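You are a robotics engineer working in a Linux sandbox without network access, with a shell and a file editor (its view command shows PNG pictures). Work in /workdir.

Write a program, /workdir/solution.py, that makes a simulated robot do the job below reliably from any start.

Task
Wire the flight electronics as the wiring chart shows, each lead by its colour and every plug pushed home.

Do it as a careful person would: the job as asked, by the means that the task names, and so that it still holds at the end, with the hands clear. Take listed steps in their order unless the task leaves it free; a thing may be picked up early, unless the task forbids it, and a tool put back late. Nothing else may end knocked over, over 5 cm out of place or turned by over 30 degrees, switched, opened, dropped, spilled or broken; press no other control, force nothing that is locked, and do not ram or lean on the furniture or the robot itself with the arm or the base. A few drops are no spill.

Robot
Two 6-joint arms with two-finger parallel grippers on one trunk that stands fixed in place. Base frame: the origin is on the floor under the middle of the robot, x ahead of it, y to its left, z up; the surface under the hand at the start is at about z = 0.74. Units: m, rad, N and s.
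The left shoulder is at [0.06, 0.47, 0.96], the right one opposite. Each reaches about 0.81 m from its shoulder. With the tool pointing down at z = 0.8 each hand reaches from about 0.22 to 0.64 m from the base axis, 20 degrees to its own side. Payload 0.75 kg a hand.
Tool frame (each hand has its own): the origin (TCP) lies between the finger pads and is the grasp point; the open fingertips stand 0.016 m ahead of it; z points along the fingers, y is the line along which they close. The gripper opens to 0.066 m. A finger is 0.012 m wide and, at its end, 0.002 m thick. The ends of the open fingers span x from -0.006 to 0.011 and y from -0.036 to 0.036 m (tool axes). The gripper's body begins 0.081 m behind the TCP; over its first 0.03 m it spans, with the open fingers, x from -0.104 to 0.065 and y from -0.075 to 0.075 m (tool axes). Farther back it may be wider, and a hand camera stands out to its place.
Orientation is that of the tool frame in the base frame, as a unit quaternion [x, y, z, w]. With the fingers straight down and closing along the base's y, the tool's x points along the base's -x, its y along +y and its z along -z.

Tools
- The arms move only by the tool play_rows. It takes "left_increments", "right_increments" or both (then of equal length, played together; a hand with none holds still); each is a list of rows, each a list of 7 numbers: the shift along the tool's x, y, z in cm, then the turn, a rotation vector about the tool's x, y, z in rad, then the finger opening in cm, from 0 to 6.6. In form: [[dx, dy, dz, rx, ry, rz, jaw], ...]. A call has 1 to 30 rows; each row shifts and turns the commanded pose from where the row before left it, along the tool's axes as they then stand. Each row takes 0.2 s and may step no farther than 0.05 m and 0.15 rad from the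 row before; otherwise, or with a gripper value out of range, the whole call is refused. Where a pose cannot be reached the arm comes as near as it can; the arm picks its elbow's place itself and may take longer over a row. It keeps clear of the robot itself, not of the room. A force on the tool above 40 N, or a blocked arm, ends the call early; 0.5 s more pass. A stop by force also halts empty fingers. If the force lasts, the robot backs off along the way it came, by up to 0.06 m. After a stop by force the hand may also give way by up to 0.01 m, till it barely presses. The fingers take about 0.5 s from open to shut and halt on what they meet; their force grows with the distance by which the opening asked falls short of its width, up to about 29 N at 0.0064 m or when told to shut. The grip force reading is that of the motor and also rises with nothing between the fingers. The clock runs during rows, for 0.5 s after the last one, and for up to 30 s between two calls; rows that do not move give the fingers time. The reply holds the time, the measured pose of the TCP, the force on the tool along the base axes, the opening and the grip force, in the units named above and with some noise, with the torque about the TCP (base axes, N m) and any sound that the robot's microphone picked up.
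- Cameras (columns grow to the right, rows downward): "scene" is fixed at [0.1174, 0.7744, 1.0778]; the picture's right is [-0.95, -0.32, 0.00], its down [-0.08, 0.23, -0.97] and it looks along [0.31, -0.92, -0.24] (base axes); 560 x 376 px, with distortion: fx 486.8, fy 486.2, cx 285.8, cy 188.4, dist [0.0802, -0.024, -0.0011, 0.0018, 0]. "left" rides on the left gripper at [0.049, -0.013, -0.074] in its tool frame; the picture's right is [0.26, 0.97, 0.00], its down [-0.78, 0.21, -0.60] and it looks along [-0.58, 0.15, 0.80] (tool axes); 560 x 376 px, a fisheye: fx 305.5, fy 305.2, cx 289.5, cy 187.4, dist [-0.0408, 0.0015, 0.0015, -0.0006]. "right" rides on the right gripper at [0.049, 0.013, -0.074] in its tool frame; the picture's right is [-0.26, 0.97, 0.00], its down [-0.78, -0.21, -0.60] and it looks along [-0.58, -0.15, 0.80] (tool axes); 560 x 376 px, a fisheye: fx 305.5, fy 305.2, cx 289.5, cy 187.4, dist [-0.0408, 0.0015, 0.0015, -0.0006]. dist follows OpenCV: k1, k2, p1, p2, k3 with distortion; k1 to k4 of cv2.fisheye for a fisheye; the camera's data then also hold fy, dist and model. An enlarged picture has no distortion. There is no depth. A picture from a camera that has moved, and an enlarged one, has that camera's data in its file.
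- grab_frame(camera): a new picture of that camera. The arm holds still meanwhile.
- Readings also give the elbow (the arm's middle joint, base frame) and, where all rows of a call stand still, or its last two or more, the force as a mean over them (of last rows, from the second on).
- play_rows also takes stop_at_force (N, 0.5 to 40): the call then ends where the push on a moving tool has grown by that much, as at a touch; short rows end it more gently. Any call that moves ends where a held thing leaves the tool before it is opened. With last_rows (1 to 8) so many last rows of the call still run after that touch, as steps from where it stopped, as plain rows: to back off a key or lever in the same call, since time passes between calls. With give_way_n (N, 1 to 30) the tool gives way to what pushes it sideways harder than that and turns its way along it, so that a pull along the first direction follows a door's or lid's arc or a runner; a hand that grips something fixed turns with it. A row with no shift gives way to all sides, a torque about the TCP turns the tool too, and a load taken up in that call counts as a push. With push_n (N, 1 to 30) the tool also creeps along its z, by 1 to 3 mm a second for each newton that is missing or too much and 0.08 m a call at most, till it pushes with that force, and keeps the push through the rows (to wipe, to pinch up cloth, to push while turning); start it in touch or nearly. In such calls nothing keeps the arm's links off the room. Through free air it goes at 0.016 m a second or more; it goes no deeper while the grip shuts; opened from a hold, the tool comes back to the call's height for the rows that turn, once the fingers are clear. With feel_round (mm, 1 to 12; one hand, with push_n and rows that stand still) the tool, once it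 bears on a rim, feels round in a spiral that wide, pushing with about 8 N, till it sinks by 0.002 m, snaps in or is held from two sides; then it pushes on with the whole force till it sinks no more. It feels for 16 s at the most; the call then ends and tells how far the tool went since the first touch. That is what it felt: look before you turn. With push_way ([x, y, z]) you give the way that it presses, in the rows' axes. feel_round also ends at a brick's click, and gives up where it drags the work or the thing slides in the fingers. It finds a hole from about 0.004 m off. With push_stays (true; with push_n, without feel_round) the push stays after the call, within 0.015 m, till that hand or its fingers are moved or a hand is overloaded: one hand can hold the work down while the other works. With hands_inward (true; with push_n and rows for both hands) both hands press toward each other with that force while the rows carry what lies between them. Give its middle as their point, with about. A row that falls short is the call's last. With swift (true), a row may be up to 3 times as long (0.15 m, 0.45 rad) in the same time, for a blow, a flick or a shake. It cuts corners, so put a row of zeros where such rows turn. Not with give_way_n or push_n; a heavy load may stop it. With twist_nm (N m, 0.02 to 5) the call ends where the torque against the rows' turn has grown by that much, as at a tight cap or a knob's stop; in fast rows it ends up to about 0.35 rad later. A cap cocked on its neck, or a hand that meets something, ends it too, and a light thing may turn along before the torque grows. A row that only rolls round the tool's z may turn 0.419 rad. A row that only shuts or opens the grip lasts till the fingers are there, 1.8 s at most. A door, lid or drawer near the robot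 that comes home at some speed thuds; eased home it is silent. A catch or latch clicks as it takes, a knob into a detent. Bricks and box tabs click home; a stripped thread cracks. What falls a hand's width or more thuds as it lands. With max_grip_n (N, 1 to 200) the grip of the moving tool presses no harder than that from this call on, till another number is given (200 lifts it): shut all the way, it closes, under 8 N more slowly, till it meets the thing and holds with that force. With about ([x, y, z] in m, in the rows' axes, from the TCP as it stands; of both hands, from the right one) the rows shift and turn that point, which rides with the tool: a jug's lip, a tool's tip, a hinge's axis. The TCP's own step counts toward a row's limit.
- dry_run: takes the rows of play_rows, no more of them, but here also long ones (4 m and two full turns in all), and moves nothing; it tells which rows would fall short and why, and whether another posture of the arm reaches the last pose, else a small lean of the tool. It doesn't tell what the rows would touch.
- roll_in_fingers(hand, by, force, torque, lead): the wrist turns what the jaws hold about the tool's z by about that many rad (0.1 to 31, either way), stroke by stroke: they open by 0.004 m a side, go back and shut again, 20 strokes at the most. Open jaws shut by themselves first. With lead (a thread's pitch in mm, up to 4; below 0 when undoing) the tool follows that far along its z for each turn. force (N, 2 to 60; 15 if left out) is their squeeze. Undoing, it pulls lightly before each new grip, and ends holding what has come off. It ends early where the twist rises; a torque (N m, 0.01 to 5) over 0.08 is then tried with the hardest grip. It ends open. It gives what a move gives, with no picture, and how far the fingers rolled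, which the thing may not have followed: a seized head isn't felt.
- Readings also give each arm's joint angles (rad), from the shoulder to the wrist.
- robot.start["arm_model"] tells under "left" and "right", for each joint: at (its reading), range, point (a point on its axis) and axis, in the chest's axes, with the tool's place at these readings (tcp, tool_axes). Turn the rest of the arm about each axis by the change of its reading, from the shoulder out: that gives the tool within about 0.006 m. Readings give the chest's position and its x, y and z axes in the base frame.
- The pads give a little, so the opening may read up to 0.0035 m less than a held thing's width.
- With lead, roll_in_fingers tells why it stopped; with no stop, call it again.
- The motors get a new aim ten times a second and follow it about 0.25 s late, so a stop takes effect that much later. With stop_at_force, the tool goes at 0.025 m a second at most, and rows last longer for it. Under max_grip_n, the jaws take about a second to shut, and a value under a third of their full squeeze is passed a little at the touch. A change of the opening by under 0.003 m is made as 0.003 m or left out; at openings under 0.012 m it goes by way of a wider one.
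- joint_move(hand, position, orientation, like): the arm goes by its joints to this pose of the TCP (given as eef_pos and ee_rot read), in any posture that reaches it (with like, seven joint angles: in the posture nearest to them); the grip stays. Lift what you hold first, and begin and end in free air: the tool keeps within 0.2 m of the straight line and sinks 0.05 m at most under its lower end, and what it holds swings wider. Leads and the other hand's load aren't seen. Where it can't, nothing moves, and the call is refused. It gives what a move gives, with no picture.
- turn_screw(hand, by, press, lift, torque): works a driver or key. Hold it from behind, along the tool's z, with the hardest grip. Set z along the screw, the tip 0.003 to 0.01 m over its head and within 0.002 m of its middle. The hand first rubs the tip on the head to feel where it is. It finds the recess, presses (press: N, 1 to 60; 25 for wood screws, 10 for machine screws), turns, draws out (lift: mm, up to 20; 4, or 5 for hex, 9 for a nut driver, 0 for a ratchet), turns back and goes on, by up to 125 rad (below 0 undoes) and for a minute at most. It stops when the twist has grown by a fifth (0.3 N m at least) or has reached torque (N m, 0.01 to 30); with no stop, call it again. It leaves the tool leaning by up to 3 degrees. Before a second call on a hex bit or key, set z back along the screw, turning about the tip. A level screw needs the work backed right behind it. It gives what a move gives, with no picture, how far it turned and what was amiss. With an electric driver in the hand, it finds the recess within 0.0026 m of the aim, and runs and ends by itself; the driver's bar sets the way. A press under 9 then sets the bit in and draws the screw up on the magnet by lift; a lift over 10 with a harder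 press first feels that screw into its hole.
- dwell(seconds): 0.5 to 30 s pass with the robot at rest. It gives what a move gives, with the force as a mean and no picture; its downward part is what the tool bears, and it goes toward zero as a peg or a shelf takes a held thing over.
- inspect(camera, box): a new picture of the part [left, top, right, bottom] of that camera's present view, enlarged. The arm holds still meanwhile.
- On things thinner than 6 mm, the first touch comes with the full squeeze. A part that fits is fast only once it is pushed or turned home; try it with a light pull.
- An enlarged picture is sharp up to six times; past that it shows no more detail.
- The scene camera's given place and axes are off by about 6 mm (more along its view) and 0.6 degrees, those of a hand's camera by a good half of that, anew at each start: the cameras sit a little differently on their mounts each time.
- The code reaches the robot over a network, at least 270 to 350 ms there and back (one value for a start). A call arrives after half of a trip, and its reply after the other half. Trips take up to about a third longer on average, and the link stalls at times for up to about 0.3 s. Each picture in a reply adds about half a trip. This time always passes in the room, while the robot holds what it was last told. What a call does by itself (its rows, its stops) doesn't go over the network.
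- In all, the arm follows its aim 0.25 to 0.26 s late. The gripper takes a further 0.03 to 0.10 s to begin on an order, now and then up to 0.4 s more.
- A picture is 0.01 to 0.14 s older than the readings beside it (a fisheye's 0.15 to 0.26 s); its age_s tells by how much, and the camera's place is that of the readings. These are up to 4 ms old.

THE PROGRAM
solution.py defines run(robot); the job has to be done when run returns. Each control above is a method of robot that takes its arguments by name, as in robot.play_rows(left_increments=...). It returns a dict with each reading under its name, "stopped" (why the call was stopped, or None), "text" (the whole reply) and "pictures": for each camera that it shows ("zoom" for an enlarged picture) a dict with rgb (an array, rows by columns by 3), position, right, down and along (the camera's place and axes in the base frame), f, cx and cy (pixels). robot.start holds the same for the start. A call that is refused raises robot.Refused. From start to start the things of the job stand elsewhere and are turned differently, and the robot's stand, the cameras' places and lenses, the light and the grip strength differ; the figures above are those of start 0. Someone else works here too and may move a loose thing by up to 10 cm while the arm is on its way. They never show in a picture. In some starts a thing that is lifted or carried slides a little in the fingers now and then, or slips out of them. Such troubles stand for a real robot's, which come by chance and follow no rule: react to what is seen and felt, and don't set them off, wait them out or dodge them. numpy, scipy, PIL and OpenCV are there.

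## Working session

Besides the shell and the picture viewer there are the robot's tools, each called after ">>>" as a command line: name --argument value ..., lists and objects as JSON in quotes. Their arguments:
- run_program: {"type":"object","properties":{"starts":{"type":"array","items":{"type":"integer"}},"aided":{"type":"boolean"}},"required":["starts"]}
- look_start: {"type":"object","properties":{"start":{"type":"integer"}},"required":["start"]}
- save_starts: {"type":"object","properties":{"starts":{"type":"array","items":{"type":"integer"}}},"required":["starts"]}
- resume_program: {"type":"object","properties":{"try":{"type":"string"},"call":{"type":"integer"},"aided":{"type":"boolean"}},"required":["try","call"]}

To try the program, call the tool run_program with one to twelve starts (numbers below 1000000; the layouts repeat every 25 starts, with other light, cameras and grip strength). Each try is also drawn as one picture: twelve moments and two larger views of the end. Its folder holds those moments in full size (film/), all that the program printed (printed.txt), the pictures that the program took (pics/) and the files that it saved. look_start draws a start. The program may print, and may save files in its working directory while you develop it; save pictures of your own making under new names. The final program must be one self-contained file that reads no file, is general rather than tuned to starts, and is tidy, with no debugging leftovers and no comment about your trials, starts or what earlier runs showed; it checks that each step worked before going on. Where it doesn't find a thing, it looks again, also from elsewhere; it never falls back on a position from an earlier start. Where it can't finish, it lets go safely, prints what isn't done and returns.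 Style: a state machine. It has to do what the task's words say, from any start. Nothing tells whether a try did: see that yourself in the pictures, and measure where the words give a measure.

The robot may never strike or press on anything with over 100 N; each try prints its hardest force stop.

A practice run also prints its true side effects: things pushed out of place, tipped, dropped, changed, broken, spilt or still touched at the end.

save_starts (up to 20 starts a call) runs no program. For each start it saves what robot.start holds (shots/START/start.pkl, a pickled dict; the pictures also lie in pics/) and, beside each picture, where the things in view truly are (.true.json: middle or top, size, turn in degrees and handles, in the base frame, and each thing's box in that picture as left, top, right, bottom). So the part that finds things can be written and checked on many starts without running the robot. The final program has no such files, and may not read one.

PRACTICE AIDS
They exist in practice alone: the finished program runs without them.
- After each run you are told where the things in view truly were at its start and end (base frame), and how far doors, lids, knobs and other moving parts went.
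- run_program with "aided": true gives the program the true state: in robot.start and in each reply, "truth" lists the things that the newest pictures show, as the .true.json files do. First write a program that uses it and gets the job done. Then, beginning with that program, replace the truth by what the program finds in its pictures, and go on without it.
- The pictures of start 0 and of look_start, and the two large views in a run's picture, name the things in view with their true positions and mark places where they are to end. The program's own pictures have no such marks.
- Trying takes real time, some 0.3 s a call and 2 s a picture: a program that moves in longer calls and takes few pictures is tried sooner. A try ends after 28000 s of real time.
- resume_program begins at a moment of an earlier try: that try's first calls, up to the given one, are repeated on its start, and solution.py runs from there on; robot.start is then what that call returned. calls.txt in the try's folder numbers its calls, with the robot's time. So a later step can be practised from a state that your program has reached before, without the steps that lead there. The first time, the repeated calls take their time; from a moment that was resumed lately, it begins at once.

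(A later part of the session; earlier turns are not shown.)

```bash
cd /workdir && cat src/h_order.py && cat src/b_words.py
```

```text
# ---------------------------------------------------------------------------------------------
# Leads, and the order of work: a lead that is in should not run over a plug that is still loose.
# ---------------------------------------------------------------------------------------------

# The wiring chart: each lead's two sockets, the left one first.
WIRING = {"green": ("RANGE FINDER DATA", "FLIGHT COMPUTER RANGE"),
          "blue": ("POSITIONING UNIT DATA", "FLIGHT COMPUTER GPS"),
          "red": ("FLIGHT COMPUTER POWER", "POWER MODULE 5 V"),
          "yellow": ("FLIGHT COMPUTER LINK", "VIDEO RADIO LINK"),
          "orange": ("POWER MODULE 12 V", "VIDEO RADIO POWER"),
          "white": ("VIDEO RADIO VIDEO", "SURVEY CAMERA VIDEO")}

CORD_LENGTH = 0.38
EASY_REACH = 0.58  # so far from its shoulder a hand can take a plug that lies askew
TRIES_PER_LEAD = 14
SHIFTS_PER_LEAD = 3
SHIFT_COST = 0.5     # of laying a plug aside beforehand, against the crowding that this saves
PASSING_COST = 0.25  # of carrying a plug past its lead's other end, which puts a loop in the cord


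def is_in_sight(picture, plug):
    corners = apply(plug, np.array([[x, y, 0] for x in (0.004, -0.02, -0.044) for y in (-0.008, 0.008)]))
    pixels = picture.project(apply(inverse(picture.camera), corners))
    return picture.shows_freely(pixels[None]).all() and np.linalg.norm(corners[0] - picture.camera[:3, 3]) < 0.36


class Lead:
    """A lead: which of its sockets are filled, where its loose plugs lie, and where its loop first lay.

    A `stage` names, for each loose plug, the port that it will have gone into by then, or None.
    """

    def __init__(self, colour):
        self.colour, self.shape = colour, Shape(colour)
        self.ports = [PORTS[name] for name in WIRING[colour]]
        self.filled, self.loose = [], []
        self.loop = (self.ports[0].place + self.ports[1].place) / 2 - 0.25 * EX
        self.last_place = self.loop + 0.15 * EX
        self.tries = self.shifts = self.tippings = 0

    def has_lost_plug(self):
        return len(self.filled) + len(self.loose) < 2 and self.tries < TRIES_PER_LEAD

    def record(self, picture):
        """Brings the loose plugs up to date with a picture."""
        wanted = 2 - len(self.filled)
        found = spot_plugs(picture, self.shape, [-0.14, picture.camera[1, 3]], 0.2) if wanted else []
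        sure = [plug for score, plug in found if score > 0.8]
        unseen = [plug for plug in self.loose if not is_in_sight(picture, plug)]
        known = [middle_of(plug) for plug in self.loose] + [self.last_place]
        likely = [plug for score, plug in found if score <= 0.8 and is_in_sight(picture, plug)
                  and (score > 0.6 or np.linalg.norm((known - middle_of(plug))[:, :2], axis=1).min() < 0.03)]
        kept = []
        for plugs, apart in ((sure, 0.012), (unseen, 0.03), (likely, 0.025)):
            kept += [plug for plug in plugs if all(distance(plug, other) > apart for other in kept)]
        gone = [plug for plug in self.loose if all(distance(plug, other) > 0.03 for other in kept)]
        if gone or kept and not self.loose:
            self.last_place = middle_of((gone + kept)[0])
        self.loose = sorted(kept[:wanted], key=lambda plug: -middle_of(plug)[1])
        if self.loose and not self.filled and not self.shifts:
            self.loop = np.mean([apply(plug, -0.2 * EX) for plug in self.loose], axis=0)

    def nearest(self, plug):
        """The number of the loose plug that lies about where this one is, or None."""
        near = [k for k, other in enumerate(self.loose) if distance(plug, other) < 0.04]
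        return min(near, key=lambda k: distance(plug, self.loose[k]), default=None)

    def stages(self):
        """Every stage that the lead can go through, the present one first."""
        ports = [None] + [port for port in self.ports if port not in self.filled and self.tries < TRIES_PER_LEAD]
        return [stage for stage in itertools.product(ports, repeat=len(self.loose))
                if all(stage.count(port) < 2 for port in ports[1:])]

    def ends(self, stage, last=None):
        """The poses of both plugs at a stage; the loose one with this number comes last."""
        ends = [at_socket(port) for port in self.filled]
        ends += [plug if port is None else at_socket(port) for plug, port in zip(self.loose, stage)]
        ends += [pose(self.loop + 0.2 * EX)] * (2 - len(ends))
        if last is not None:
            ends.append(ends.pop(len(self.filled) + last))
        return ends

    def obstacles(self, stage, without=None):
        """Likely courses of the lead at a stage, as points (x, y, room needed beside it, harm in touching it).

        The end with the plug numbered `without` is left out.
        """
        ends = self.ends(stage, without)
        share = np.linspace(0, 1, 41)[:, None]
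        weights = np.hstack([(1 - share) ** 3, 3 * share * (1 - share) ** 2, 3 * share ** 2 * (1 - share), share ** 3])
        boots = [apply(end, self.shape.back * EX)[:2] for end in ends]
        bodies = [np.c_[apply(end, np.outer(np.linspace(0, self.shape.back, 5), EX))[:, :2],
                        np.tile((0.034, 6) if end[2, 3] > 0.025 else (0.026, 1.5), (5, 1))] for end in ends]
        courses = []
        for pull in (0.2, 0.7, 1.2):
            ways = [unit((pull - 1) * end[:2, 0] + pull * unit(self.loop[:2] - boot)) for end, boot in zip(ends, boots)]
            for reach in np.arange(0.02, 0.3, 0.02):
                cord = weights @ [boots[0], boots[0] + reach * ways[0], boots[1] + reach * ways[1], boots[1]]
                along = np.r_[0, np.cumsum(np.linalg.norm(np.diff(cord, axis=0), axis=1))]
                if along[-1] > CORD_LENGTH:
                    break
            aloft = np.max([(end[2, 3] > 0.025) * ramp(-far, -0.07, 0.08)
                            for end, far in zip(ends, (along, along[-1] - along))], axis=0)
            course = np.vstack([bodies[0], np.c_[cord, 0.017 + 0.007 * aloft, 1 + aloft], bodies[1]])
            courses.append(course if without is None else course[:26])
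        return np.array(courses)


def crowding(plugs, obstacles):
    """For each of these lying plugs, how likely the fingers are to meet a lead there, weighed by the harm."""
    grips = np.array([apply(plug, np.outer([-0.008, -0.018, -0.028, -0.036], EX))[:, :2] for plug in plugs])
    gaps = np.linalg.norm(grips[:, None, None] - obstacles[None, :, :, None, :2], axis=-1).min(axis=-1)
    return (obstacles[..., 3] * ramp(obstacles[..., 2] - gaps, 0, 0.012)).max(axis=2).mean(axis=1)


def crowding_at(stages, lead, number, plugs):
    """The crowding that one of a lead's loose plugs would meet at each of these poses, with the leads at these stages."""
    return sum(crowding(plugs, other.obstacles(stage, number if other is lead else None))
               for other, stage in stages.items())


def best_order(leads, near):
    """The least costly order, as (lead, number of the plug, port, the leads' stages before that move).

    Among orders that are about as good, it begins close to the place `near`.
    """
    stages = [lead.stages() for lead in leads]
    obstacles = [[lead.obstacles(stage) for stage in own] for lead, own in zip(leads, stages)]
    moves, value = [], np.zeros([len(own) for own in stages])
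    for axis, lead in enumerate(leads):
        for number, plug in enumerate(lead.loose):
            own = [lead.obstacles(stage, number) for stage in stages[axis]]
            tables = [[crowding([plug], course)[0] for course in (own if other is lead else courses)]
                      for other, courses in zip(leads, obstacles)]
            risk = sum(np.ix_(*tables))
            cap = risk.flat[0] + SHIFT_COST if lead.shifts < SHIFTS_PER_LEAD else np.inf
            cost = np.moveaxis(np.minimum(risk, cap) + 0.05 * risk, axis, 0)
            for (first, before), (second, after) in itertools.permutations(enumerate(stages[axis]), 2):
                if before[number] is None and after[number] and before == after[:number] + (None,) + after[number + 1:]:
                    way = sorted([plug[1, 3], after[number].place[1]])
                    is_passing = way[0] < lead.ends(before, number)[0][1, 3] < way[1]
                    toll = 2 * np.ptp(way) ** 2 + PASSING_COST * is_passing
                    moves.append((axis, number, first, second, cost[first] + toll))
                    np.moveaxis(value, axis, 0)[first] = np.inf
    for _ in range(sum(len(lead.loose) for lead in leads)):
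        for axis, _, first, second, cost in moves:
            view = np.moveaxis(value, axis, 0)
            view[first] = np.minimum(view[first], view[second] + cost)

    state, order = [0] * len(leads), []

    def total(move):
        axis, number, _, second, cost = move
        rest = tuple(state[:axis] + state[axis + 1:])
        detour = abs(leads[axis].loose[number][1, 3] - near[1])
        return cost[rest] + np.moveaxis(value, axis, 0)[second][rest] + 0.15 * detour

    while options := [move for move in moves if move[2] == state[move[0]]]:
        axis, number, _, second, _ = min(options, key=total)
        port = stages[axis][second][number]
        order.append((leads[axis], number, port, {lead: own[k] for lead, own, k in zip(leads, stages, state)}))
        state[axis], near = second, port.place
    return order


def plug_in_the_way(order):
    """The move, if any, whose plug had better be laid aside before the first move crowds it."""
    for move in order[1:]:
        lead, number, _, stages = move
        now, next_up, then = (crowding_at(at, lead, number, [lead.loose[number]])[0]
                              for at in (order[0][3], order[1][3], stages))
        if lead.shifts < SHIFTS_PER_LEAD and then > now + SHIFT_COST and next_up > now + 0.15:
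            return move
    return None


def free_spots(picture, lead, number, port, shoulder, now, then, toll):
    """Poses on the mat at which a loose plug would be free both now and then, as (cost, pose), best first.

    They should be within easy reach from this shoulder. Each metre of the way there costs `toll`.
    """
    plug, shape = lead.loose[number], lead.shape
    spots = [pose([x, y, shape.height / 2]) for x in np.arange(-0.035, -0.2, -0.015)
             for y in np.clip(plug[1, 3] + np.arange(-0.15, 0.151, 0.006), MAT_ENDS[0] + 0.11, MAT_ENDS[1] - 0.06)]
    ends = [at_socket(other) for other in lead.filled] + [end for k, end in enumerate(lead.loose) if k != number]
    spots = [spot for spot in spots if all(distance(spot, end) < 0.7 * CORD_LENGTH for end in ends)]
    if not spots:
        return []
    places = np.array([spot[:3, 3] for spot in spots])
    costs = crowding_at(now, lead, number, spots) + crowding_at(then, lead, number, spots)
    costs += toll * np.linalg.norm(places - plug[:3, 3], axis=1)
    costs += np.abs(places[:, 1] - port.place[1]) + np.abs(places[:, 0] + 0.09)
    costs += 20 * np.maximum(np.linalg.norm((places - shoulder)[:, :2], axis=1) - EASY_REACH, 0)
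    if picture is not None:
        patch = np.array([[x, y, -shape.height / 2] for x in np.arange(-0.034, 0, 0.003)
                          for y in np.arange(-0.018, 0.0181, 0.002)])
        costs += 10 * (clutter(picture, lead.colour, places[:, None] + patch)[0] > 0.55).mean(axis=1)
    return [(costs[k], spots[k]) for k in np.argsort(costs)]


# Outlines of the printed port names, in 0.1 mm about the middle of the word (right, up).
WORDS = {
    "DATA": (
        "-171,52 -171,-41 -127,-41 -115,-39 -104,-32 -94,-20 -89,-2 -89,19 -96,35 -108,46 -125,51 "
        "| -152,39 -135,39 -125,37 -116,33 -109,23 -106,9 -108,-6 -113,-19 -123,-26 -133,-28 "
        "-151,-28 -153,-26 -153,35 | -43,52 -78,-42 -59,-41 -51,-18 -16,-18 -13,-20 -6,-42 13,-42 "
        "-21,51 | -33,37 -30,34 -19,-1 -20,-4 -43,-4 -46,-2 | 8,50 8,39 36,38 39,37 39,-40 40,-42 "
        "55,-42 56,-40 57,36 59,38 88,38 88,50 86,51 9,51 | 118,51 85,-42 102,-42 110,-21 112,-18 "
        "145,-18 149,-19 156,-42 173,-42 140,50 138,51 | 128,36 131,33 144,-3 141,-5 117,-4 "
        "115,-2 "),
    "RANGE": (
        "-170,36 -170,-31 -168,-32 -156,-32 -156,-8 -154,-7 -141,-7 -138,-8 -124,-32 -109,-32 "
        "-110,-28 -126,-4 -115,2 -111,12 -111,18 -115,29 -123,34 -133,36 | -153,25 -133,24 "
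        "-126,20 -126,11 -133,5 -154,5 -156,7 -156,23 | -104,-32 -89,-32 -84,-15 -60,-15 -57,-17 "
        "-52,-32 -39,-33 -39,-30 -61,35 -64,36 -79,36 | -71,24 -62,-2 -63,-4 -79,-4 -79,-2 | "
        "-27,36 -29,34 -29,-32 -18,-32 -16,-31 -16,13 -15,16 11,-31 14,-32 29,-32 29,36 18,36 "
        "16,34 16,-15 -11,34 -14,36 | 45,27 39,15 38,-4 42,-18 49,-27 62,-33 75,-34 91,-31 "
        "104,-23 105,1 103,4 77,4 75,2 75,-8 89,-8 91,-10 90,-17 81,-21 71,-22 63,-20 57,-15 "
        "53,-5 53,12 59,21 66,25 76,25 84,23 90,16 93,16 103,19 102,24 96,31 84,36 70,37 56,34 | "
        "117,36 117,-31 119,-32 171,-32 172,-23 169,-21 133,-21 131,-19 132,-7 133,-5 164,-5 "
        "167,-3 167,5 165,7 133,7 132,11 132,24 168,24 170,26 171,35 166,36 "),
    "GPS": (
        "-129,32 -136,14 -137,-9 -131,-27 -120,-38 -103,-45 -83,-46 -61,-41 -46,-32 -47,2 -48,4 "
        "-87,4 -87,-11 -66,-11 -64,-13 -64,-23 -66,-26 -82,-31 -95,-31 -105,-27 -112,-20 -117,-7 "
        "-117,13 -112,23 -107,29 -98,33 -85,34 -74,30 -66,20 -63,20 -48,25 -54,35 -61,41 -76,49 "
        "-98,50 -117,43 | -29,47 -28,-45 -9,-45 -10,-12 24,-11 35,-6 41,0 46,10 46,27 41,38 30,46 "
        "15,48 -27,48 | -10,31 -8,33 13,33 21,31 27,24 26,11 21,5 15,3 -10,3 | 62,36 59,27 59,16 "
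        "63,7 75,-1 109,-8 116,-16 116,-24 110,-30 93,-32 80,-29 73,-18 56,-21 56,-25 61,-34 "
        "70,-42 86,-46 107,-46 124,-41 132,-33 135,-24 135,-11 130,-2 119,6 85,14 79,19 77,25 "
        "80,32 91,35 107,33 114,23 131,25 132,28 126,39 116,47 100,49 82,48 69,43 "),
    "POWER": (
        "-171,34 -171,-30 -157,-30 -157,-10 -157,-8 -133,-8 -123,-1 -119,8 -118,18 -120,25 "
        "-127,31 -138,34 | -157,24 -137,24 -132,18 -132,7 -139,2 -157,2 -157,5 | -103,28 -110,18 "
        "-112,5 -111,-9 -105,-21 -96,-28 -84,-31 -69,-30 -56,-24 -49,-13 -47,0 -49,15 -55,26 "
        "-64,33 -77,36 -91,34 | -89,23 -82,25 -73,25 -66,20 -63,13 -61,5 -62,-8 -66,-16 -74,-21 "
        "-87,-21 -96,-12 -98,-3 -98,9 -95,18 | -43,34 -26,-30 -10,-30 2,19 13,-30 29,-30 45,34 "
        "32,34 22,-12 20,-14 10,33 7,34 -7,34 -17,-17 -29,34 | 51,34 51,-30 103,-30 103,-22 "
        "102,-20 66,-20 64,-18 64,-3 97,-3 98,-2 98,5 97,7 64,7 64,24 100,24 102,27 101,34 | "
        "114,34 114,-30 127,-30 127,-6 142,-6 157,-30 171,-30 170,-27 156,-4 165,2 169,10 169,20 "
        "166,27 159,32 151,34 | 129,24 150,24 156,19 156,10 149,4 127,4 127,23 "),
    "LINK": (
        "-152,48 -152,-46 -81,-46 -82,-31 -83,-30 -133,-30 -133,47 -134,48 | -68,46 -68,-45 "
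        "-66,-46 -49,-46 -48,-45 -49,47 -51,48 -67,48 | -31,48 -31,-46 -15,-46 -13,-45 -14,25 "
        "26,-46 49,-46 49,48 34,48 32,46 32,-23 -8,48 | 69,48 68,-46 88,-46 88,-12 100,-3 133,-46 "
        "155,-46 154,-44 113,8 154,48 131,48 88,5 88,48 "),
    "5 V": (
        "-92,46 -94,-6 -77,-6 -69,2 -59,2 -51,-6 -49,-18 -52,-28 -61,-32 -73,-31 -79,-21 -97,-22 "
        "-94,-31 -88,-40 -77,-45 -63,-47 -48,-44 -37,-36 -32,-26 -30,-13 -32,0 -39,10 -50,16 "
        "-63,17 -76,12 -75,33 -73,34 -36,34 -36,46 -37,47 -91,47 | 12,47 12,45 45,-45 65,-45 "
        "99,47 80,47 78,46 55,-28 31,47 "),
    "12 V": (
        "-130,32 -130,17 -109,30 -108,29 -108,-33 -131,-33 -131,-47 -69,-47 -69,-33 -90,-33 "
        "-89,45 -91,46 -107,46 | -56,34 -59,24 -58,22 -41,21 -37,31 -28,34 -17,31 -15,19 -21,8 "
        "-44,-12 -55,-23 -60,-33 -60,-47 3,-47 4,-45 4,-34 3,-32 -39,-32 -34,-25 -9,-4 -1,6 3,17 "
        "3,27 0,35 -5,41 -17,47 -34,47 -46,43 | 49,46 49,44 81,-45 82,-47 101,-47 136,46 117,46 "
        "115,45 91,-29 69,45 67,46 "),
    "VIDEO": (
        "-177,40 -149,-37 -148,-39 -131,-39 -104,40 -120,40 -140,-24 -160,40 | -94,39 -94,-37 "
        "-93,-39 -80,-39 -78,-38 -78,38 -79,40 -92,40 | -63,40 -63,-38 -24,-38 -8,-32 2,-22 6,-7 "
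        "6,13 0,26 -9,34 -23,39 | -47,26 -45,28 -26,27 -17,23 -12,15 -9,5 -10,-7 -15,-18 -22,-24 "
        "-29,-26 -45,-26 -47,-25 | 20,40 21,-38 84,-38 84,-27 82,-26 38,-26 36,-24 37,-6 38,-4 "
        "78,-4 78,6 77,8 36,8 36,28 82,28 82,40 | 105,33 97,22 93,6 95,-14 102,-28 113,-36 "
        "128,-40 145,-38 160,-30 169,-17 172,0 170,17 163,30 151,38 136,42 119,40 | 121,27 130,29 "
        "141,28 149,23 154,14 156,4 154,-10 150,-20 141,-26 130,-27 123,-26 116,-21 111,-13 "
        "109,-1 110,11 114,20 "),
}
```

```bash
cd /workdir && sed -n 1,340p src/j_job.py
```

```text
# ---------------------------------------------------------------------------------------------
# The job: a state machine. Each state is a method that returns the next one.
# ---------------------------------------------------------------------------------------------

SURVEY = (("right", -0.2), ("right", -0.42), ("left", 0.0), ("left", 0.2))
PARKING = {"left": (0.34, 0.3, 0.93), "right": (0.34, -0.44, 0.93)}
SEARCH_GRID = [np.array([x, y, 0]) for x in (-0.07, -0.2) for y in np.arange(-0.5, 0.34, 0.09)]
LOOKING_OFFSET = np.array([-0.035, 0, 0.05])  # of the tool from its hold on a plug that is in
HOME_GAP = 1.0 * MM     # a plug that seems to stand out farther than this is pushed again
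LATCHED_GAP = 2.2 * MM  # one that stands out less than this is past its socket's catch
MAT_TOUCH = 8.5         # N of upward force that tell that the fingers have come down on something
POKES_PER_GRASP = 4
MOST_MISHAPS = 20


def search_bench(picture):
    """The best fix of a picture over all the places where the row of units may stand."""
    doubt = spread([0.03, 0.03, 0.006], 3 * DEG)
    return max((locate(picture, inverse(pose([x, y, 0.737])) @ picture.read, doubt, 0.035)
                for x in np.arange(0.47, 0.63, 0.03) for y in np.arange(-0.12, 0.1, 0.035)),
               key=lambda fix: fix.support * fix.is_sound)


def bench_from(sightings):
    """The bench's pose in the base frame, from pairs of a camera's read pose and its fix."""
    def residuals(bench):
        return np.concatenate([step_between(read, bench @ camera) / np.repeat([0.005, 2.5 * DEG], 3)
                               for read, camera in sightings])

    guess = pose(np.mean([read[:3, 3] - camera[:3, 3] for read, camera in sightings], axis=0))
    return fit_pose(residuals, guess, guess, spread(0.1, [0.001, 0.001, 0.2]), 4.0)[0]


def plug_in_socket(picture, shape, port):
    """The pose of such a plug in this port, or None if the picture shows none."""
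    def fit(out, pitch=0, yaw=0):
        guess = at_socket(port) @ pose((shape.nose - out) / 2 * EX, turn([0, pitch, yaw]))
        doubt = spread([2 * MM, 0.5 * MM, 0.5 * MM + out / 8], 1.5 * DEG + 5 * out + np.hypot(pitch, yaw) / 4)
        return fit_plug(picture, shape, picture.camera, guess @ pose(-(shape.nose + out) / 2 * EX), doubt, 2 * MM)

    plug, match = max(map(fit, (0, 4 * MM, 8 * MM)), key=lambda found: found[1])
    if match < 0.6:
        leans = itertools.product(np.array([-14, 0, 14]) * DEG, repeat=2)
        askew = max((fit(3 * MM, *lean) for lean in leans), key=lambda found: found[1])
        plug, match = askew if askew[1] > match + 0.15 else (plug, match)
    note("gap", port.name, np.array([-1000 * plug[0, 3], 10 * match]), step_between(at_socket(port), plug))
    return plug if match > 0.4 else None


class Job:
    def __init__(self, robot):
        self.robot = robot
        self.hands = {side: Hand(robot, side) for side in ("right", "left")}
        self.hand = self.hands["left"]
        self.leads = [Lead(colour) for colour in WIRING]
        self.lead_at = {port: lead for lead in self.leads for port in lead.ports}
        self.leeway = {}         # by port, how far out its plug may seem and still count as home
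        self.proud = {}          # ports whose plug is in but not home, with its pose
        self.unchecked = set()   # ports to look at before going on
        self.searched = []       # where the mat was looked at since a plug was last moved
        self.is_reviewed = self.is_lost = False
        self.mishaps = 0
        # The step in hand: a plug, the port it is for, and the spot where it is to lie if it does not go in now.
        self.lead = self.number = self.plug = self.port = self.later = self.spot = None
        self.view = self.lie = self.rooms = self.grasp = self.held = self.centred = None
        self.pokes = self.replans = 0

    def run(self):
        state = self.survey
        while state is not None:
            note("STATE", state.__name__)
            try:
                state = state()
            except (Halted, self.robot.Refused, np.linalg.LinAlgError, cv2.error, ValueError):
                note("MISHAP", traceback.format_exc()[-300:].replace("\n", " / "))
                self.mishaps += 1
                state = self.recover if self.mishaps < MOST_MISHAPS and self.hand.bench is not None else self.finish

    # ----- helpers

    def filled_ports(self):
        return [port for lead in self.leads for port in lead.filled]

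    def use(self, hand):
        """Makes this hand the working one and gets the other out of its way."""
        for other in self.hands.values():
            if other is not hand and not other.is_parked:
                self.park(other)
        self.hand = hand

    def park(self, hand):
        hand.go(shifted(hand.tool, max(0.0, 0.86 - hand.tool[2, 3]) * EZ),
                pose(PARKING[hand.side], tool_axes(0, 5 * DEG)), stride=0.04)
        hand.is_parked = True

    def travel(self, *places):
        """Takes the empty hand through these places, over everything that lies on the way there."""
        here = self.hand.place()
        ends = [shifted(end, max(0.0, TRAVEL_HEIGHT - end[2, 3]) * EZ) for end in (here, places[0])]
        is_near = np.linalg.norm((here - places[0])[:2, 3]) < 0.03
        self.hand.move(*([] if is_near else ends), *places, stride=0.035)

    def look_at_mat(self, point):
        """Looks down at a point of the mat and records the plugs in sight. Returns whether a hand got there."""
        self.searched.append(point)
        point = np.clip(point, [-0.27, MAT_ENDS[0] + 0.115, 0], [-0.03, MAT_ENDS[1], 0.005])
        aim = point if self.port is None else (2 * point + self.port.place) / 3
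        for hand in sorted(self.hands.values(), key=lambda hand: abs(apply(hand.bench, aim)[1] - hand.pivots[0, 1])
                           - 0.1 * (hand is self.hand)):
            place = viewing_place(hand, point, self.filled_ports())
            if place is not None:
                self.use(hand)
                hand.jaw = OPEN
                self.travel(place)
                self.view = hand.photograph()
                hand.orient(self.view)
                self.record_plugs(self.view)
                return True
        return False

    def record_plugs(self, picture):
        for port in self.filled_ports():
            hide_plug(picture, SHAPES[port.kind], inverse(picture.camera) @ at_socket(port), 0.002)
        for lead in self.leads:
            lead.record(picture)
        note("lying", {lead.colour: [(*np.round(1000 * middle_of(plug)[:2]).astype(int).tolist(), round(heading(plug[:3, 0]) / DEG)) for plug in lead.loose] for lead in self.leads if lead.loose})

    def examine(self, port):
        """Looks from just above whether the plug of this port is in, and whether it is home."""
        hand, lead = self.hand, self.lead_at[port]
        picture = hand.photograph(apply(inverse(hand.place()), port.place + [[0, 0, 0.03], [-0.055, 0, -0.005]]))
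        fingers = picture.hidden
        hide_plug(picture, lead.shape, inverse(hand.camera()) @ at_socket(port), 0)
        hand.orient(picture)
        picture.hidden = fingers
        plug = plug_in_socket(picture, lead.shape, port)
        self.unchecked.discard(port)
        self.proud.pop(port, None)
        lead.filled = [other for other in lead.filled if other is not port] + [port] * (plug is not None)
        del lead.loose[2 - len(lead.filled):]
        leeway = self.leeway.pop(port, HOME_GAP)
        if plug is None:
            self.unchecked.add(port)
            lead.last_place = middle_of(at_socket(port))
        elif -plug[0, 3] > leeway:
            self.proud[port] = plug
        else:
            self.leeway[port] = np.clip(HOME_GAP - plug[0, 3], HOME_GAP, leeway)

    def grasp_in_socket(self, port, plug):
        others = [other for other in self.filled_ports() if other is not port]
        return choose_grasp(self.hands.values(), SHAPES[port.kind], plug, [at_socket(port)], ALL_CLEAR,
                            PLUGGING_PITCHES, others, is_on_mat=False)

    def grasp_to_plug_in(self, plug, rooms):
        return choose_grasp(self.hands.values(), self.lead.shape, plug, way_in(self.port), rooms,
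                            PLUGGING_PITCHES, self.filled_ports())

    def spots(self, picture, toll):
        """Yields a few good spots for the plug from which it can go to its port."""
        now = {lead: lead.stages()[0] for lead in self.leads}
        shoulder = min((apply(inverse(hand.bench), hand.pivots[0]) for hand in self.hands.values()),
                       key=lambda place: abs(place[1] - self.port.place[1]))
        tried = []
        for cost, spot in free_spots(picture, self.lead, self.number, self.port, shoulder, now, self.later or now, toll):
            if len(tried) < 16 and all(distance(spot, other) > 0.025 for other in tried):
                tried.append(spot)
                if self.grasp_to_plug_in(spot, ALL_CLEAR) is not None:
                    note("spot", spot[:2, 3] * 1000, "%.2f" % cost)
                    yield spot

    def is_hemmed_in(self):
        """Whether the fingers would pinch a cord, or the plug would take one along to its socket."""
        is_hooked = self.spot is None and is_covered(self.lie, self.rooms, self.grasp.station)
        return is_hooked or self.grasp.spare < LEAST_SPARE

    def way_to_lay(self):
        """A grasp and a better spot for the plug, or None. From under a cord it must not drag that cord along."""
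        plug, lie, makeshift = self.plug, self.lie, None
        for spot in self.spots(self.view, 1.5 if self.grasp is None else 6):
            if np.abs(step_between(plug, spot) / [0.012, 0.012, 1, 1, 1, 0.25]).max() < 1:
                if self.later or self.grasp is not None:
                    break
                continue
            free = {station: room for station, room in self.rooms.items()
                    if not is_covered(lie, self.rooms) or is_way_free(self.view, lie, plug, spot, station)}
            for rooms in [free] + [self.rooms] * (makeshift is None):
                grasp = choose_grasp(self.hands.values(), lie, plug, [lifted(spot), spot], rooms,
                                     MOVING_PITCHES, self.filled_ports())
                if grasp is not None and rooms is free and (grasp.spare > LEAST_SPARE or len(free) == len(self.rooms)):
                    return grasp, spot
            makeshift = makeshift or grasp and (grasp, spot)
        return makeshift

    def way_to_tip(self):
        """A grasp on the boot of a plug that lies on its edge, and the pose from which it will fall flat.

        The cord's twist may undo that, so it is tried to either side in turn, and then after laying the plug elsewhere.
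        """
        rooms = {BOOT_STATION: self.rooms[BOOT_STATION]}
        for back in (0, 0.03, 0.06, 0.1) if self.lead.tippings % 3 < 2 else ():
            first, last = (-1) ** self.lead.tippings * TIPPING_ROLLS
            place = apply(self.plug, -back * EX)
            spot = pose([*place[:2], self.plug[2, 3]], turn(heading(self.plug[:3, 0]) * EZ) @ turn((last - first) * EX))
            grasp = choose_grasp(self.hands.values(), self.lie, self.plug, [spot], rooms, MOVING_PITCHES,
                                 self.filled_ports(), first)
            if grasp is not None:
                return grasp, spot
        return None, None

    def tip(self):
        """The held plug's tip from the middle of the socket's mouth: (depth, left, up) and its turn."""
        return step_between(pose(self.port.place), self.hand.place() @ self.held @ pose(self.lead.shape.nose * EX))

    def holding(self, plug):
        """The tool's place at which the held plug has this pose."""
        return plug @ inverse(self.held)

    def holds_plug(self):
        """Whether the fingers are shut on the plug alone. To be laid aside, it may be held less neatly."""
        if self.hand.jaw > 0:
            return False
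        excess = self.hand.width + PAD_GIVE - self.grasp.width
        return abs(excess) < 1.1 * MM if self.spot is None else self.hand.width > MM and abs(excess) < 6 * MM

    def sight(self, is_first=False):
        """Measures the held plug and the socket in one picture. Returns whether each was found."""
        hand, shape = self.hand, self.lead.shape
        label = apply(inverse(hand.place()), self.port.place + [0, 0, 0.026])
        picture = hand.photograph([label, apply(self.held, np.array([shape.back, 0, -0.003]))])
        pad = apply(self.held, -self.grasp.station * EX)

        def fit(pivot, slide, slack, reach):
            guess = pose(pad + slide * EZ, turn(pivot * EY)) @ pose(-pad) @ self.held
            doubt = slack ** 2 * spread([2.5 * MM, 0.7 * MM, 2.5 * MM], [1.5 * DEG, 6 * DEG, 1.5 * DEG])
            return fit_plug(picture, shape, hand.true_mount, guess, doubt, reach, 1)

        held, match = fit(0, 0, 1, 3 * MM) if is_first else fit(0, 0, 0.25, 0.9 * MM)
        if match < 0.68:
            guesses = itertools.product(np.array([0, -12, 12, -25, 25]) * DEG, np.array([0, -4, 4]) * MM)
            best = max((fit(pivot, slide, 1, 2.5 * MM) for pivot, slide in guesses), key=lambda found: found[1])
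            if best[1] > match + 0.05:
                held, match = best
        if match > 0.5:
            self.held = held
        hide_plug(picture, shape, inverse(hand.true_mount) @ self.held, 0.8 * MM)
        fix = hand.orient(picture)
        note("held", self.held, "%.2f" % match, "tip", self.tip())
        return match > 0.5, fix.is_sound

    def press(self, force):
        """Pushes the held plug straight ahead from where it has got to.

        The plug can swivel between the pads, so the arm has to be steered to keep them at the socket's height.
        """
        hand = self.hand
        tool, aim = self.centred
        ahead = hand.bench[:3, 0] @ (hand.tool - tool)[:3, 3]
        rise = apply(hand.place() @ self.held, -self.grasp.station * EX)[2] - SOCKET_HEIGHT
        rise = np.clip(rise, -2 * MM, 2 * MM) * (force > 5)
        self.centred[1] = aim = shifted(aim, -0.25 * rise * EZ)
        hand.press(shifted(aim, ahead * hand.bench[:3, 0] - 2.2 * rise * EZ), force, self.held[:3, 3])
        note("push", force, self.tip(), hand.force, "rise %.1f" % (1000 * rise))

    def heard(self, *sounds):
        """Whether one of these sounds came since this was last asked."""
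        is_heard = any(sound in sounds for hand in self.hands.values() for sound in hand.sounds)
        for hand in self.hands.values():
            hand.sounds = [sound for sound in hand.sounds if sound not in sounds]
        return is_heard

    # ----- states that look and decide

    def survey(self):
        """Finds the row of units by its labels, how far each hand's readings are off, and the plugs."""
        shots, self.is_lost = [], False
        for back, pitch in ((0.0, 5 * DEG), (0.05, 15 * DEG)):
            for side, y in SURVEY:
                hand = self.hands[side]
                hand.jaw, hand.is_parked = OPEN, False
                hand.go(pose([0.345 - back, y, 0.92], tool_axes(0, pitch)), stride=0.04)
                wide = hand.photograph()
                hand.calibrate(wide)
                close = hand.photograph([[-0.012, -0.038, 0.016], [-0.012, 0.038, 0.016], [-0.07, 0, 0.016]])
                shots.append((hand, wide, close, search_bench(close)))
                note("survey", side, "%.2f %.2f" % (shots[-1][3].support, shots[-1][3].quality), hand.true_mount)
            good = [(hand, close, fix) for hand, _, close, fix in shots if fix.is_sound and fix.support > 1.6]
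            if len({hand for hand, _, _ in good}) == 2:
                break
        if not good:
            print("The row of units was not found.")
            return self.finish
        bench = bench_from([(close.read, fix.camera) for _, close, fix in good])
        note("bench", bench)
        for hand in self.hands.values():
            readings = hand.tool, hand.joints
            hand.set_bench(bench)
            for close, fix in [shot[1:] for shot in good if shot[0] is hand]:
                hand.read_from(close)
                hand.adopt(fix)
            for wide, close in [shot[1:3] for shot in shots if shot[0] is hand]:
                hand.read_from(close)
                hand.orient(close)
                wide.camera = close.camera
                self.record_plugs(wide)
            hand.tool, hand.joints = readings
        return self.choose

    def choose(self):
        """Decides what to do next."""
        self.port = self.later = self.spot = None
        if self.is_lost:
            self.park(self.hand)
            return self.survey
        if self.heard("pop"):
            self.unchecked.update(self.filled_ports())
        if self.unchecked:
            return self.review
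        if any(self.lead_at[port].tries < TRIES_PER_LEAD for port in self.proud):
            return self.retake
        if any(lead.has_lost_plug() for lead in self.leads):
            return self.search
        order = best_order(self.leads, self.hand.place()[:3, 3])
        note("order", " ".join("%s%d>%d:%.1f" % (lead.colour[0], k, lead.ports.index(port), crowding_at(at, lead, k, [lead.loose[k]])[0]) for lead, k, port, at in order))
        if order:
            aside = plug_in_the_way(order)
            self.lead, self.number, self.port, stages = aside or order[0]
            self.later, self.is_reviewed = stages if aside else None, False
            note("=====", self.lead.colour, self.port.name, "(aside)" * bool(aside))
            return self.find
        if self.is_reviewed:
            return self.finish
        self.is_reviewed = True
        self.unchecked.update(PORTS.values())
        return self.review

    def review(self):
        """Goes to the nearest socket that wants checking and examines it."""
        port = min(self.unchecked, key=lambda port: abs(port.place[1] - self.hand.place()[1, 3]))
        self.unchecked.discard(port)
```

```bash
cd /workdir && sed -n 341,665p src/j_job.py
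```

```text
        grasp = self.grasp_in_socket(port, at_socket(port))
        if grasp is not None:
            self.use(grasp.hand)
            self.hand.jaw = 0.045
            place = shifted(grasp.place(at_socket(port)), LOOKING_OFFSET)
            for nearer in (0, 0.015):
                self.travel(shifted(place, -nearer * EZ))
                self.examine(port)
                if port in self.filled_ports() and port not in self.proud:
                    break
        self.unchecked.discard(port)
        return self.choose

    def search(self):
        """Looks for a plug that is not accounted for, first round where it was last seen."""
        lead = next(lead for lead in self.leads if lead.has_lost_plug())
        offset = 0.045 * (lead.tries // 4 % 2) * EY
        points = [point for point in [lead.last_place * [1, 1, 0]] + [point + offset for point in SEARCH_GRID]
                  if all(np.linalg.norm(point - other) > 0.04 for other in self.searched)]
        if points:
            self.look_at_mat(min(points, key=lambda point: np.linalg.norm(point - lead.last_place)))
        else:
            lead.tries, self.searched = lead.tries + 4, []
            self.unchecked.update(lead.ports)
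        return self.choose

    def find(self):
        """Looks at the chosen plug from above."""
        lead = self.lead
        plug = lead.loose[self.number]
        lead.tries, lead.shifts = lead.tries + 1, lead.shifts + bool(self.later)
        lead.last_place, self.replans = middle_of(plug), 0
        is_seen = self.look_at_mat(middle_of(plug))
        self.number = number = lead.nearest(plug)
        if number is None:
            return self.choose
        match = 0
        if is_seen:
            fingers = self.view.hidden
            hide_other_leads(self.view, lead.colour, 2)
            doubt = spread([4 * MM, 4 * MM, MM], [DEG, DEG, 8 * DEG]) + np.diag(np.diag(self.view.doubt))
            plug, match, self.lie = fit_either_way(self.view, lead.shape, lead.loose[number], doubt, 4 * MM)
            self.view.hidden = fingers
            self.rooms = free_room(self.view, self.lie, plug)
        note("found", plug, "edge" * bool(is_seen and self.lie.is_on_edge), "%.2f" % match)
        if match < 0.35:
            del lead.loose[number]
            return self.choose
        lead.loose[number] = pose([*plug[:2, 3], lead.shape.height / 2], turn(heading(plug[:3, 0]) * EZ))
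        self.plug = plug
        return self.plan

    def plan(self):
        """Chooses a grasp that serves for plugging in, or else one for laying the plug better."""
        self.plug = pose([*self.plug[:2, 3], self.lie.height / 2], squared(self.plug)[:3, :3])
        self.grasp = self.spot = None
        note("rooms", np.ravel(list(self.rooms.values())) * 1000)
        if self.lie.is_on_edge:
            self.grasp, self.spot = self.way_to_tip()
        elif not self.later:
            self.grasp = self.grasp_to_plug_in(self.plug, {at: self.rooms[at] for at in PLUGGING_STATIONS})
        if self.grasp is None or self.is_hemmed_in() and self.lead.shifts < 2 * SHIFTS_PER_LEAD:
            self.grasp, self.spot = self.way_to_lay() or (self.grasp, self.spot)
        if self.grasp is None:
            return self.choose
        note("grasp", self.grasp.hand.side, "pitch %d station %d opening %.1f aside %.1f spare %.1f" % (round(self.grasp.pitch / DEG), round(self.grasp.station / MM), self.grasp.opening / MM, self.grasp.aside / MM, self.grasp.spare / MM), "relay" if self.spot is not None else "", "roll %d" % round(self.grasp.roll / DEG), "covered" * is_covered(self.lie, self.rooms))
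        return self.hover

    # ----- states that take a plug and move it

    def picture_of_plug(self, margin):
        corners = [[x, y, 0] for x in (margin, self.lead.shape.back - margin) for y in (-margin, margin)]
        picture = self.hand.photograph(apply(inverse(self.hand.place()) @ self.plug, np.array(corners)))
        picture.camera = self.hand.camera()
        return picture

    def hover(self):
        """Looks at the plug from high above its grasp, since the arm's readings err anew in each posture."""
        grasp, hand = self.grasp, self.grasp.hand
        self.use(hand)
        hand.jaw = 0.05
        self.travel(*(raised(grasp.place(self.plug), height) for height in (0.075, 0.055)))
        picture = self.picture_of_plug(0.028)
        hand.orient(picture)
        yaws = heading(self.plug[:3, 0]) + np.arange(-15, 16, 5) * DEG
        found = spot_plugs(picture, self.lie, middle_of(self.plug), 0.028, yaws, 0.3)
        fingers = picture.hidden
        hide_other_leads(picture, self.lead.colour, 3)
        doubt = spread([4 * MM, 4 * MM, 4 * MM], [2 * DEG, 2 * DEG, 6 * DEG])
        fits = [fit_either_way(picture, self.lie, plug, doubt, 3.5 * MM) for _, plug in found]
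        plug, match, lie = max(fits, key=lambda fit: fit[1] - 10 * distance(fit[0], self.plug), default=(None, 0, None))
        note("hover", plug, "edge" * bool(lie and lie.is_on_edge), "%.2f" % match)
        if match < 0.45:
            return self.choose
        picture.hidden = fingers
        rooms, was_hemmed_in = free_room(picture, lie, plug), self.is_hemmed_in()
        self.plug, self.lie, self.replans = plug, lie, self.replans + 1
        if lie is grasp.shape:
            rooms = {station: np.minimum(room, self.rooms[station]) for station, room in rooms.items()}
        self.rooms = rooms
        note("rooms", np.ravel(list(self.rooms.values())) * 1000)
        self.grasp = Grasp(hand, lie, grasp.pitch, grasp.roll, grasp.station, rooms[grasp.station])
        is_worse = self.is_hemmed_in() and (not was_hemmed_in or self.grasp.spare < grasp.spare - 2 * MM)
        return self.plan if (is_worse or lie is not grasp.shape) and self.replans < 4 else self.take

    def retake(self):
        """Chooses a grasp on a plug that stands in its socket but is not home."""
        self.port = next(port for port in self.proud if self.lead_at[port].tries < TRIES_PER_LEAD)
        self.lead, self.plug, self.is_reviewed = self.lead_at[self.port], self.proud[self.port], False
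        self.lead.tries += 1
        self.grasp = self.grasp_in_socket(self.port, self.plug)
        note("=====", self.lead.colour, self.port.name, "(retake)")
        if self.grasp is None:
            return self.choose
        self.use(self.grasp.hand)
        return self.take

    def take(self):
        """Looks once more from close above the plug, goes down and shuts the fingers on it."""
        grasp, hand, colour = self.grasp, self.hand, self.lead.colour
        is_in = self.port in self.proud
        hand.jaw = grasp.opening
        for _ in range(3):
            self.travel(*(raised(grasp.place(self.plug), height) for height in (0.04, 0.03, 0.022)))
            if is_in:
                self.examine(self.port)
                plug, is_sure = self.proud.get(self.port), True
            else:
                picture = self.picture_of_plug(0.012)
                hide_other_leads(picture, colour, 4)
                plug, match = fit_lying(picture, grasp.shape, self.plug, spread(2.5 * MM, 2.5 * DEG), 3 * MM)
                note("close", plug, "%.2f" % match)
                plug, is_sure = plug if match > 0.45 else None, abs(plug[2, 3] - self.plug[2, 3]) < 3.5 * MM
            if plug is None:
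                return self.rise
            self.plug = plug
            miss = step_between(raised(grasp.place(plug), 0.022), hand.place())
            if is_sure and np.linalg.norm(miss[:2]) < 0.007 and abs(miss[5]) < 4 * DEG:
                break
        place = grasp.place(self.plug)
        above = raised(place, 0.014)
        hand.shift(((above - hand.place())[:3, 3], 2), ((place - above)[:3, 3], 3))
        miss = step_between(place, hand.place())
        note("descended", miss)
        if miss[2] > 1.3 * MM and hand.force[2] < MAT_TOUCH:
            hand.shift((-miss[:3], 1))
        if hand.force[2] > MAT_TOUCH:
            hand.relax()
            if step_between(place, hand.place())[2] > 5 * MM:
                return self.rise
        hand.grip(0.0)
        self.searched = []
        miss = step_between(place, hand.place())
        note("gripped", miss, "width %.1f" % (1000 * hand.width))
        if not self.holds_plug():
            return self.let_go
        self.held = shifted(grasp.held(self.plug), -(place[:3, :3].T @ miss[:3]) * [1, 0, 1])
        self.plug = hand.place() @ self.held
        return self.lean if is_in else self.carry if self.spot is None else self.lay

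    def lay(self):
        """Lays the held plug at its spot. One that is tipped over or may be under a cord is kept low on the way."""
        lead, spot = self.lead, shifted(self.spot, (self.plug[2, 3] - self.lie.height / 2 + MM) * EZ)
        is_low = self.grasp.roll or self.grasp.spare < 0 or is_covered(self.lie, self.rooms)
        height = (0.012 if is_low else CARRY_HEIGHT - self.spot[2, 3]) * EZ
        way = [shifted(self.plug, 0.008 * EZ), shifted(self.plug, height), shifted(spot, height),
               shifted(spot, 0.008 * EZ), spot]
        lead.shifts, lead.tippings = lead.shifts + (not self.later), lead.tippings + self.lie.is_on_edge
        self.hand.move(*map(self.holding, way), stride=0.015)
        lead.loose[self.number], lead.last_place = squared(self.spot), middle_of(self.spot)
        return self.let_go

    def carry(self):
        """Brings the plug before its socket and measures how it lies in the fingers."""
        way = [shifted(self.plug, 0.012 * EZ), lifted(self.plug)] + way_in(self.port)[:2]
        self.hand.move(*map(self.holding, way), stride=0.018)
        note("carried", "width %.1f" % (1000 * self.hand.width))
        if not self.holds_plug():
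            return self.let_go
        self.pokes = 0
        return self.align if self.sight(is_first=True)[0] else self.put_back

    def put_back(self):
        """Draws the held plug away from the units and lays it on the mat, to be taken anew."""
        lead, here = self.lead, self.hand.place() @ self.held
        back = shifted(here, min(0.0, -0.04 - here[0, 3]) * EX)
        lead.loose[self.number] = pose([-0.1, here[1, 3], lead.shape.height / 2])
        self.spot = next(self.spots(None, 3), lead.loose[self.number])
        spot = shifted(self.spot, 0.003 * EZ)
        way = [back, pose([*back[:2, 3], CARRY_HEIGHT], back[:3, :3]), lifted(spot), shifted(spot, 0.01 * EZ), spot]
        self.hand.move(*map(self.holding, way), stride=0.015)
        lead.loose[self.number], lead.last_place = self.spot, middle_of(self.spot)
        return self.let_go

    def let_go(self):
        """Opens the fingers a little."""
        self.held = None
        self.hand.grip(max(self.hand.width + 0.008, self.grasp.opening))
        return self.rise

    def rise(self):
        """Draws the empty hand back along its fingers, clear of the leads."""
        place = self.hand.place()
        if place[2, 3] < 0.07:
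            self.hand.move(raised(place, 0.07 - place[2, 3]), stride=0.015)
        return self.choose

    def recover(self):
        """After a move that ended early: sets down what is still held, and looks anew."""
        if self.hand.jaw > 0:
            return self.rise
        if self.port in self.proud or self.held is not None and self.spot is None and self.tip()[0] > 2 * MM:
            return self.release
        if self.held is not None and self.holds_plug() and self.spot is None:
            return self.put_back
        self.lead.last_place = self.hand.place()[:3, 3]
        return self.let_go

    # ----- states that plug in

    def align(self):
        """Comes straight at the socket from behind and stops a little short, in line with it."""
        hand = self.hand
        for _ in range(3):
            way = [self.holding(at_socket(self.port, depth)) for depth in (-0.028, -0.013, -0.011, None)]
            if hand.ease(way) < -0.3 or strikes(shifted(way[-1], -0.008 * EX), hand.width, []):
                return self.put_back
            hand.move(*way[:-1], stride=0.007)
            if not self.holds_plug():
                return self.recover
            is_plug_seen, is_socket_seen = self.sight()
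            tip, is_seen = self.tip(), is_plug_seen and is_socket_seen
            is_square = np.linalg.norm(tip[3 + self.lead.shape.is_round:]) < 2.5 * DEG
            if is_seen and is_square and np.linalg.norm(tip[1:3]) < 3 * MM:
                return self.probe
        self.is_lost = not is_socket_seen
        return self.probe if is_seen else self.put_back

    def probe(self):
        """Sets the tip on the socket's lead-in and looks whether a light push has centred it there."""
        hand, tip = self.hand, self.tip()
        hand.shift((np.r_[-tip[0] - 0.004, -tip[1:3]], 3))
        tip = self.tip()
        note("near", tip)
        self.centred = [shifted(frame, -hand.bench[:3, 1:3] @ tip[1:3]) for frame in (hand.tool, hand.aim)]
        hand.shift((np.r_[0.001, -0.7 * tip[1:3]], 1), ((-0.0007 - tip[0]) * EX, 5))
        note("poke", self.tip(), hand.force)
        self.pokes += 1
        self.heard("snap", "click")
        self.press(5)
        if not self.holds_plug():
            return self.recover
        self.sight()
        tip = self.tip()
        return self.push if tip[0] > -1.5 * MM and abs(tip[1]) < 1.4 * MM and abs(tip[2]) < 1.2 * MM else self.withdraw

    def withdraw(self):
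        """Takes the push off a plug that has not gone in."""
        self.hand.relax()
        note("missed")
        return self.align if self.pokes < POKES_PER_GRASP else self.put_back

    def lean(self):
        """Takes up the joints' play against a plug that was taken anew in its socket."""
        hand = self.hand
        self.heard("snap", "click")
        self.sight(is_first=True)
        here, aim = hand.tool, hand.aim
        hand.follow([shifted(here, 0.0012 * hand.bench[:3, 0])])
        self.centred = [shifted(here, 0.0012 * hand.bench[:3, 0]), hand.aim]
        note("leant", self.tip(), (hand.aim - aim)[:3, 3] * 1000)
        return self.push

    def push(self):
        """Pushes harder step by step till the plug snaps home, or till the arm or the grip can give no more."""
        hand, is_retaken = self.hand, self.port in self.proud
        is_latched = is_retaken and -self.proud[self.port][0, 3] < LATCHED_GAP
        is_firm = apply(inverse(self.held), FINGERTIP)[2] < 0
        note("firm", "%.1f" % (-1000 * apply(inverse(self.held), FINGERTIP)[2]))
        try:
            for force in range(7, 16 if is_latched or not is_firm else 32 if is_retaken else 28, 2):
                if "snap" in hand.sounds or "click" in hand.sounds or np.linalg.norm(hand.force) > 36.5:
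                    break
                if force > 17 and self.tip()[0] < 2.3 * MM and not is_retaken:
                    return self.withdraw
                self.press(force)
        except Halted:
            pass
        hand.relax()
        has_snapped = self.heard("snap", "click")
        if is_retaken and (has_snapped or is_latched):
            self.leeway[self.port] = LATCHED_GAP
        return self.release if has_snapped or is_retaken or self.tip()[0] > 2.3 * MM else self.withdraw

    def release(self):
        """Lets go of a plug that is in, rises, and looks whether it is home."""
        hand, lead = self.hand, self.lead
        if self.port not in self.proud:
            del lead.loose[self.number]
        self.held = None
        self.unchecked.add(self.port)
        hand.grip(lead.shape.width + 0.011)
        place = hand.place()
        hand.move(raised(place, 0.03), shifted(place, LOOKING_OFFSET), stride=0.015)
        hand.grip(0.045)
        self.examine(self.port)
        return self.choose

    def finish(self):
        """Takes both hands clear and tells what is not done."""
        for hand in self.hands.values():
            try:
                if hand.jaw == 0:
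                    hand.grip(hand.width + 0.01)
                self.park(hand)
            except (Halted, self.robot.Refused):
                print(f"The {hand.side} hand could not be parked.")
        for port, lead in self.lead_at.items():
            if port not in lead.filled or port in self.proud:
                print(f"Not done: the {lead.colour} lead is not home in {port.name}.")
        return None


def run(robot):
    Job(robot).run()
```

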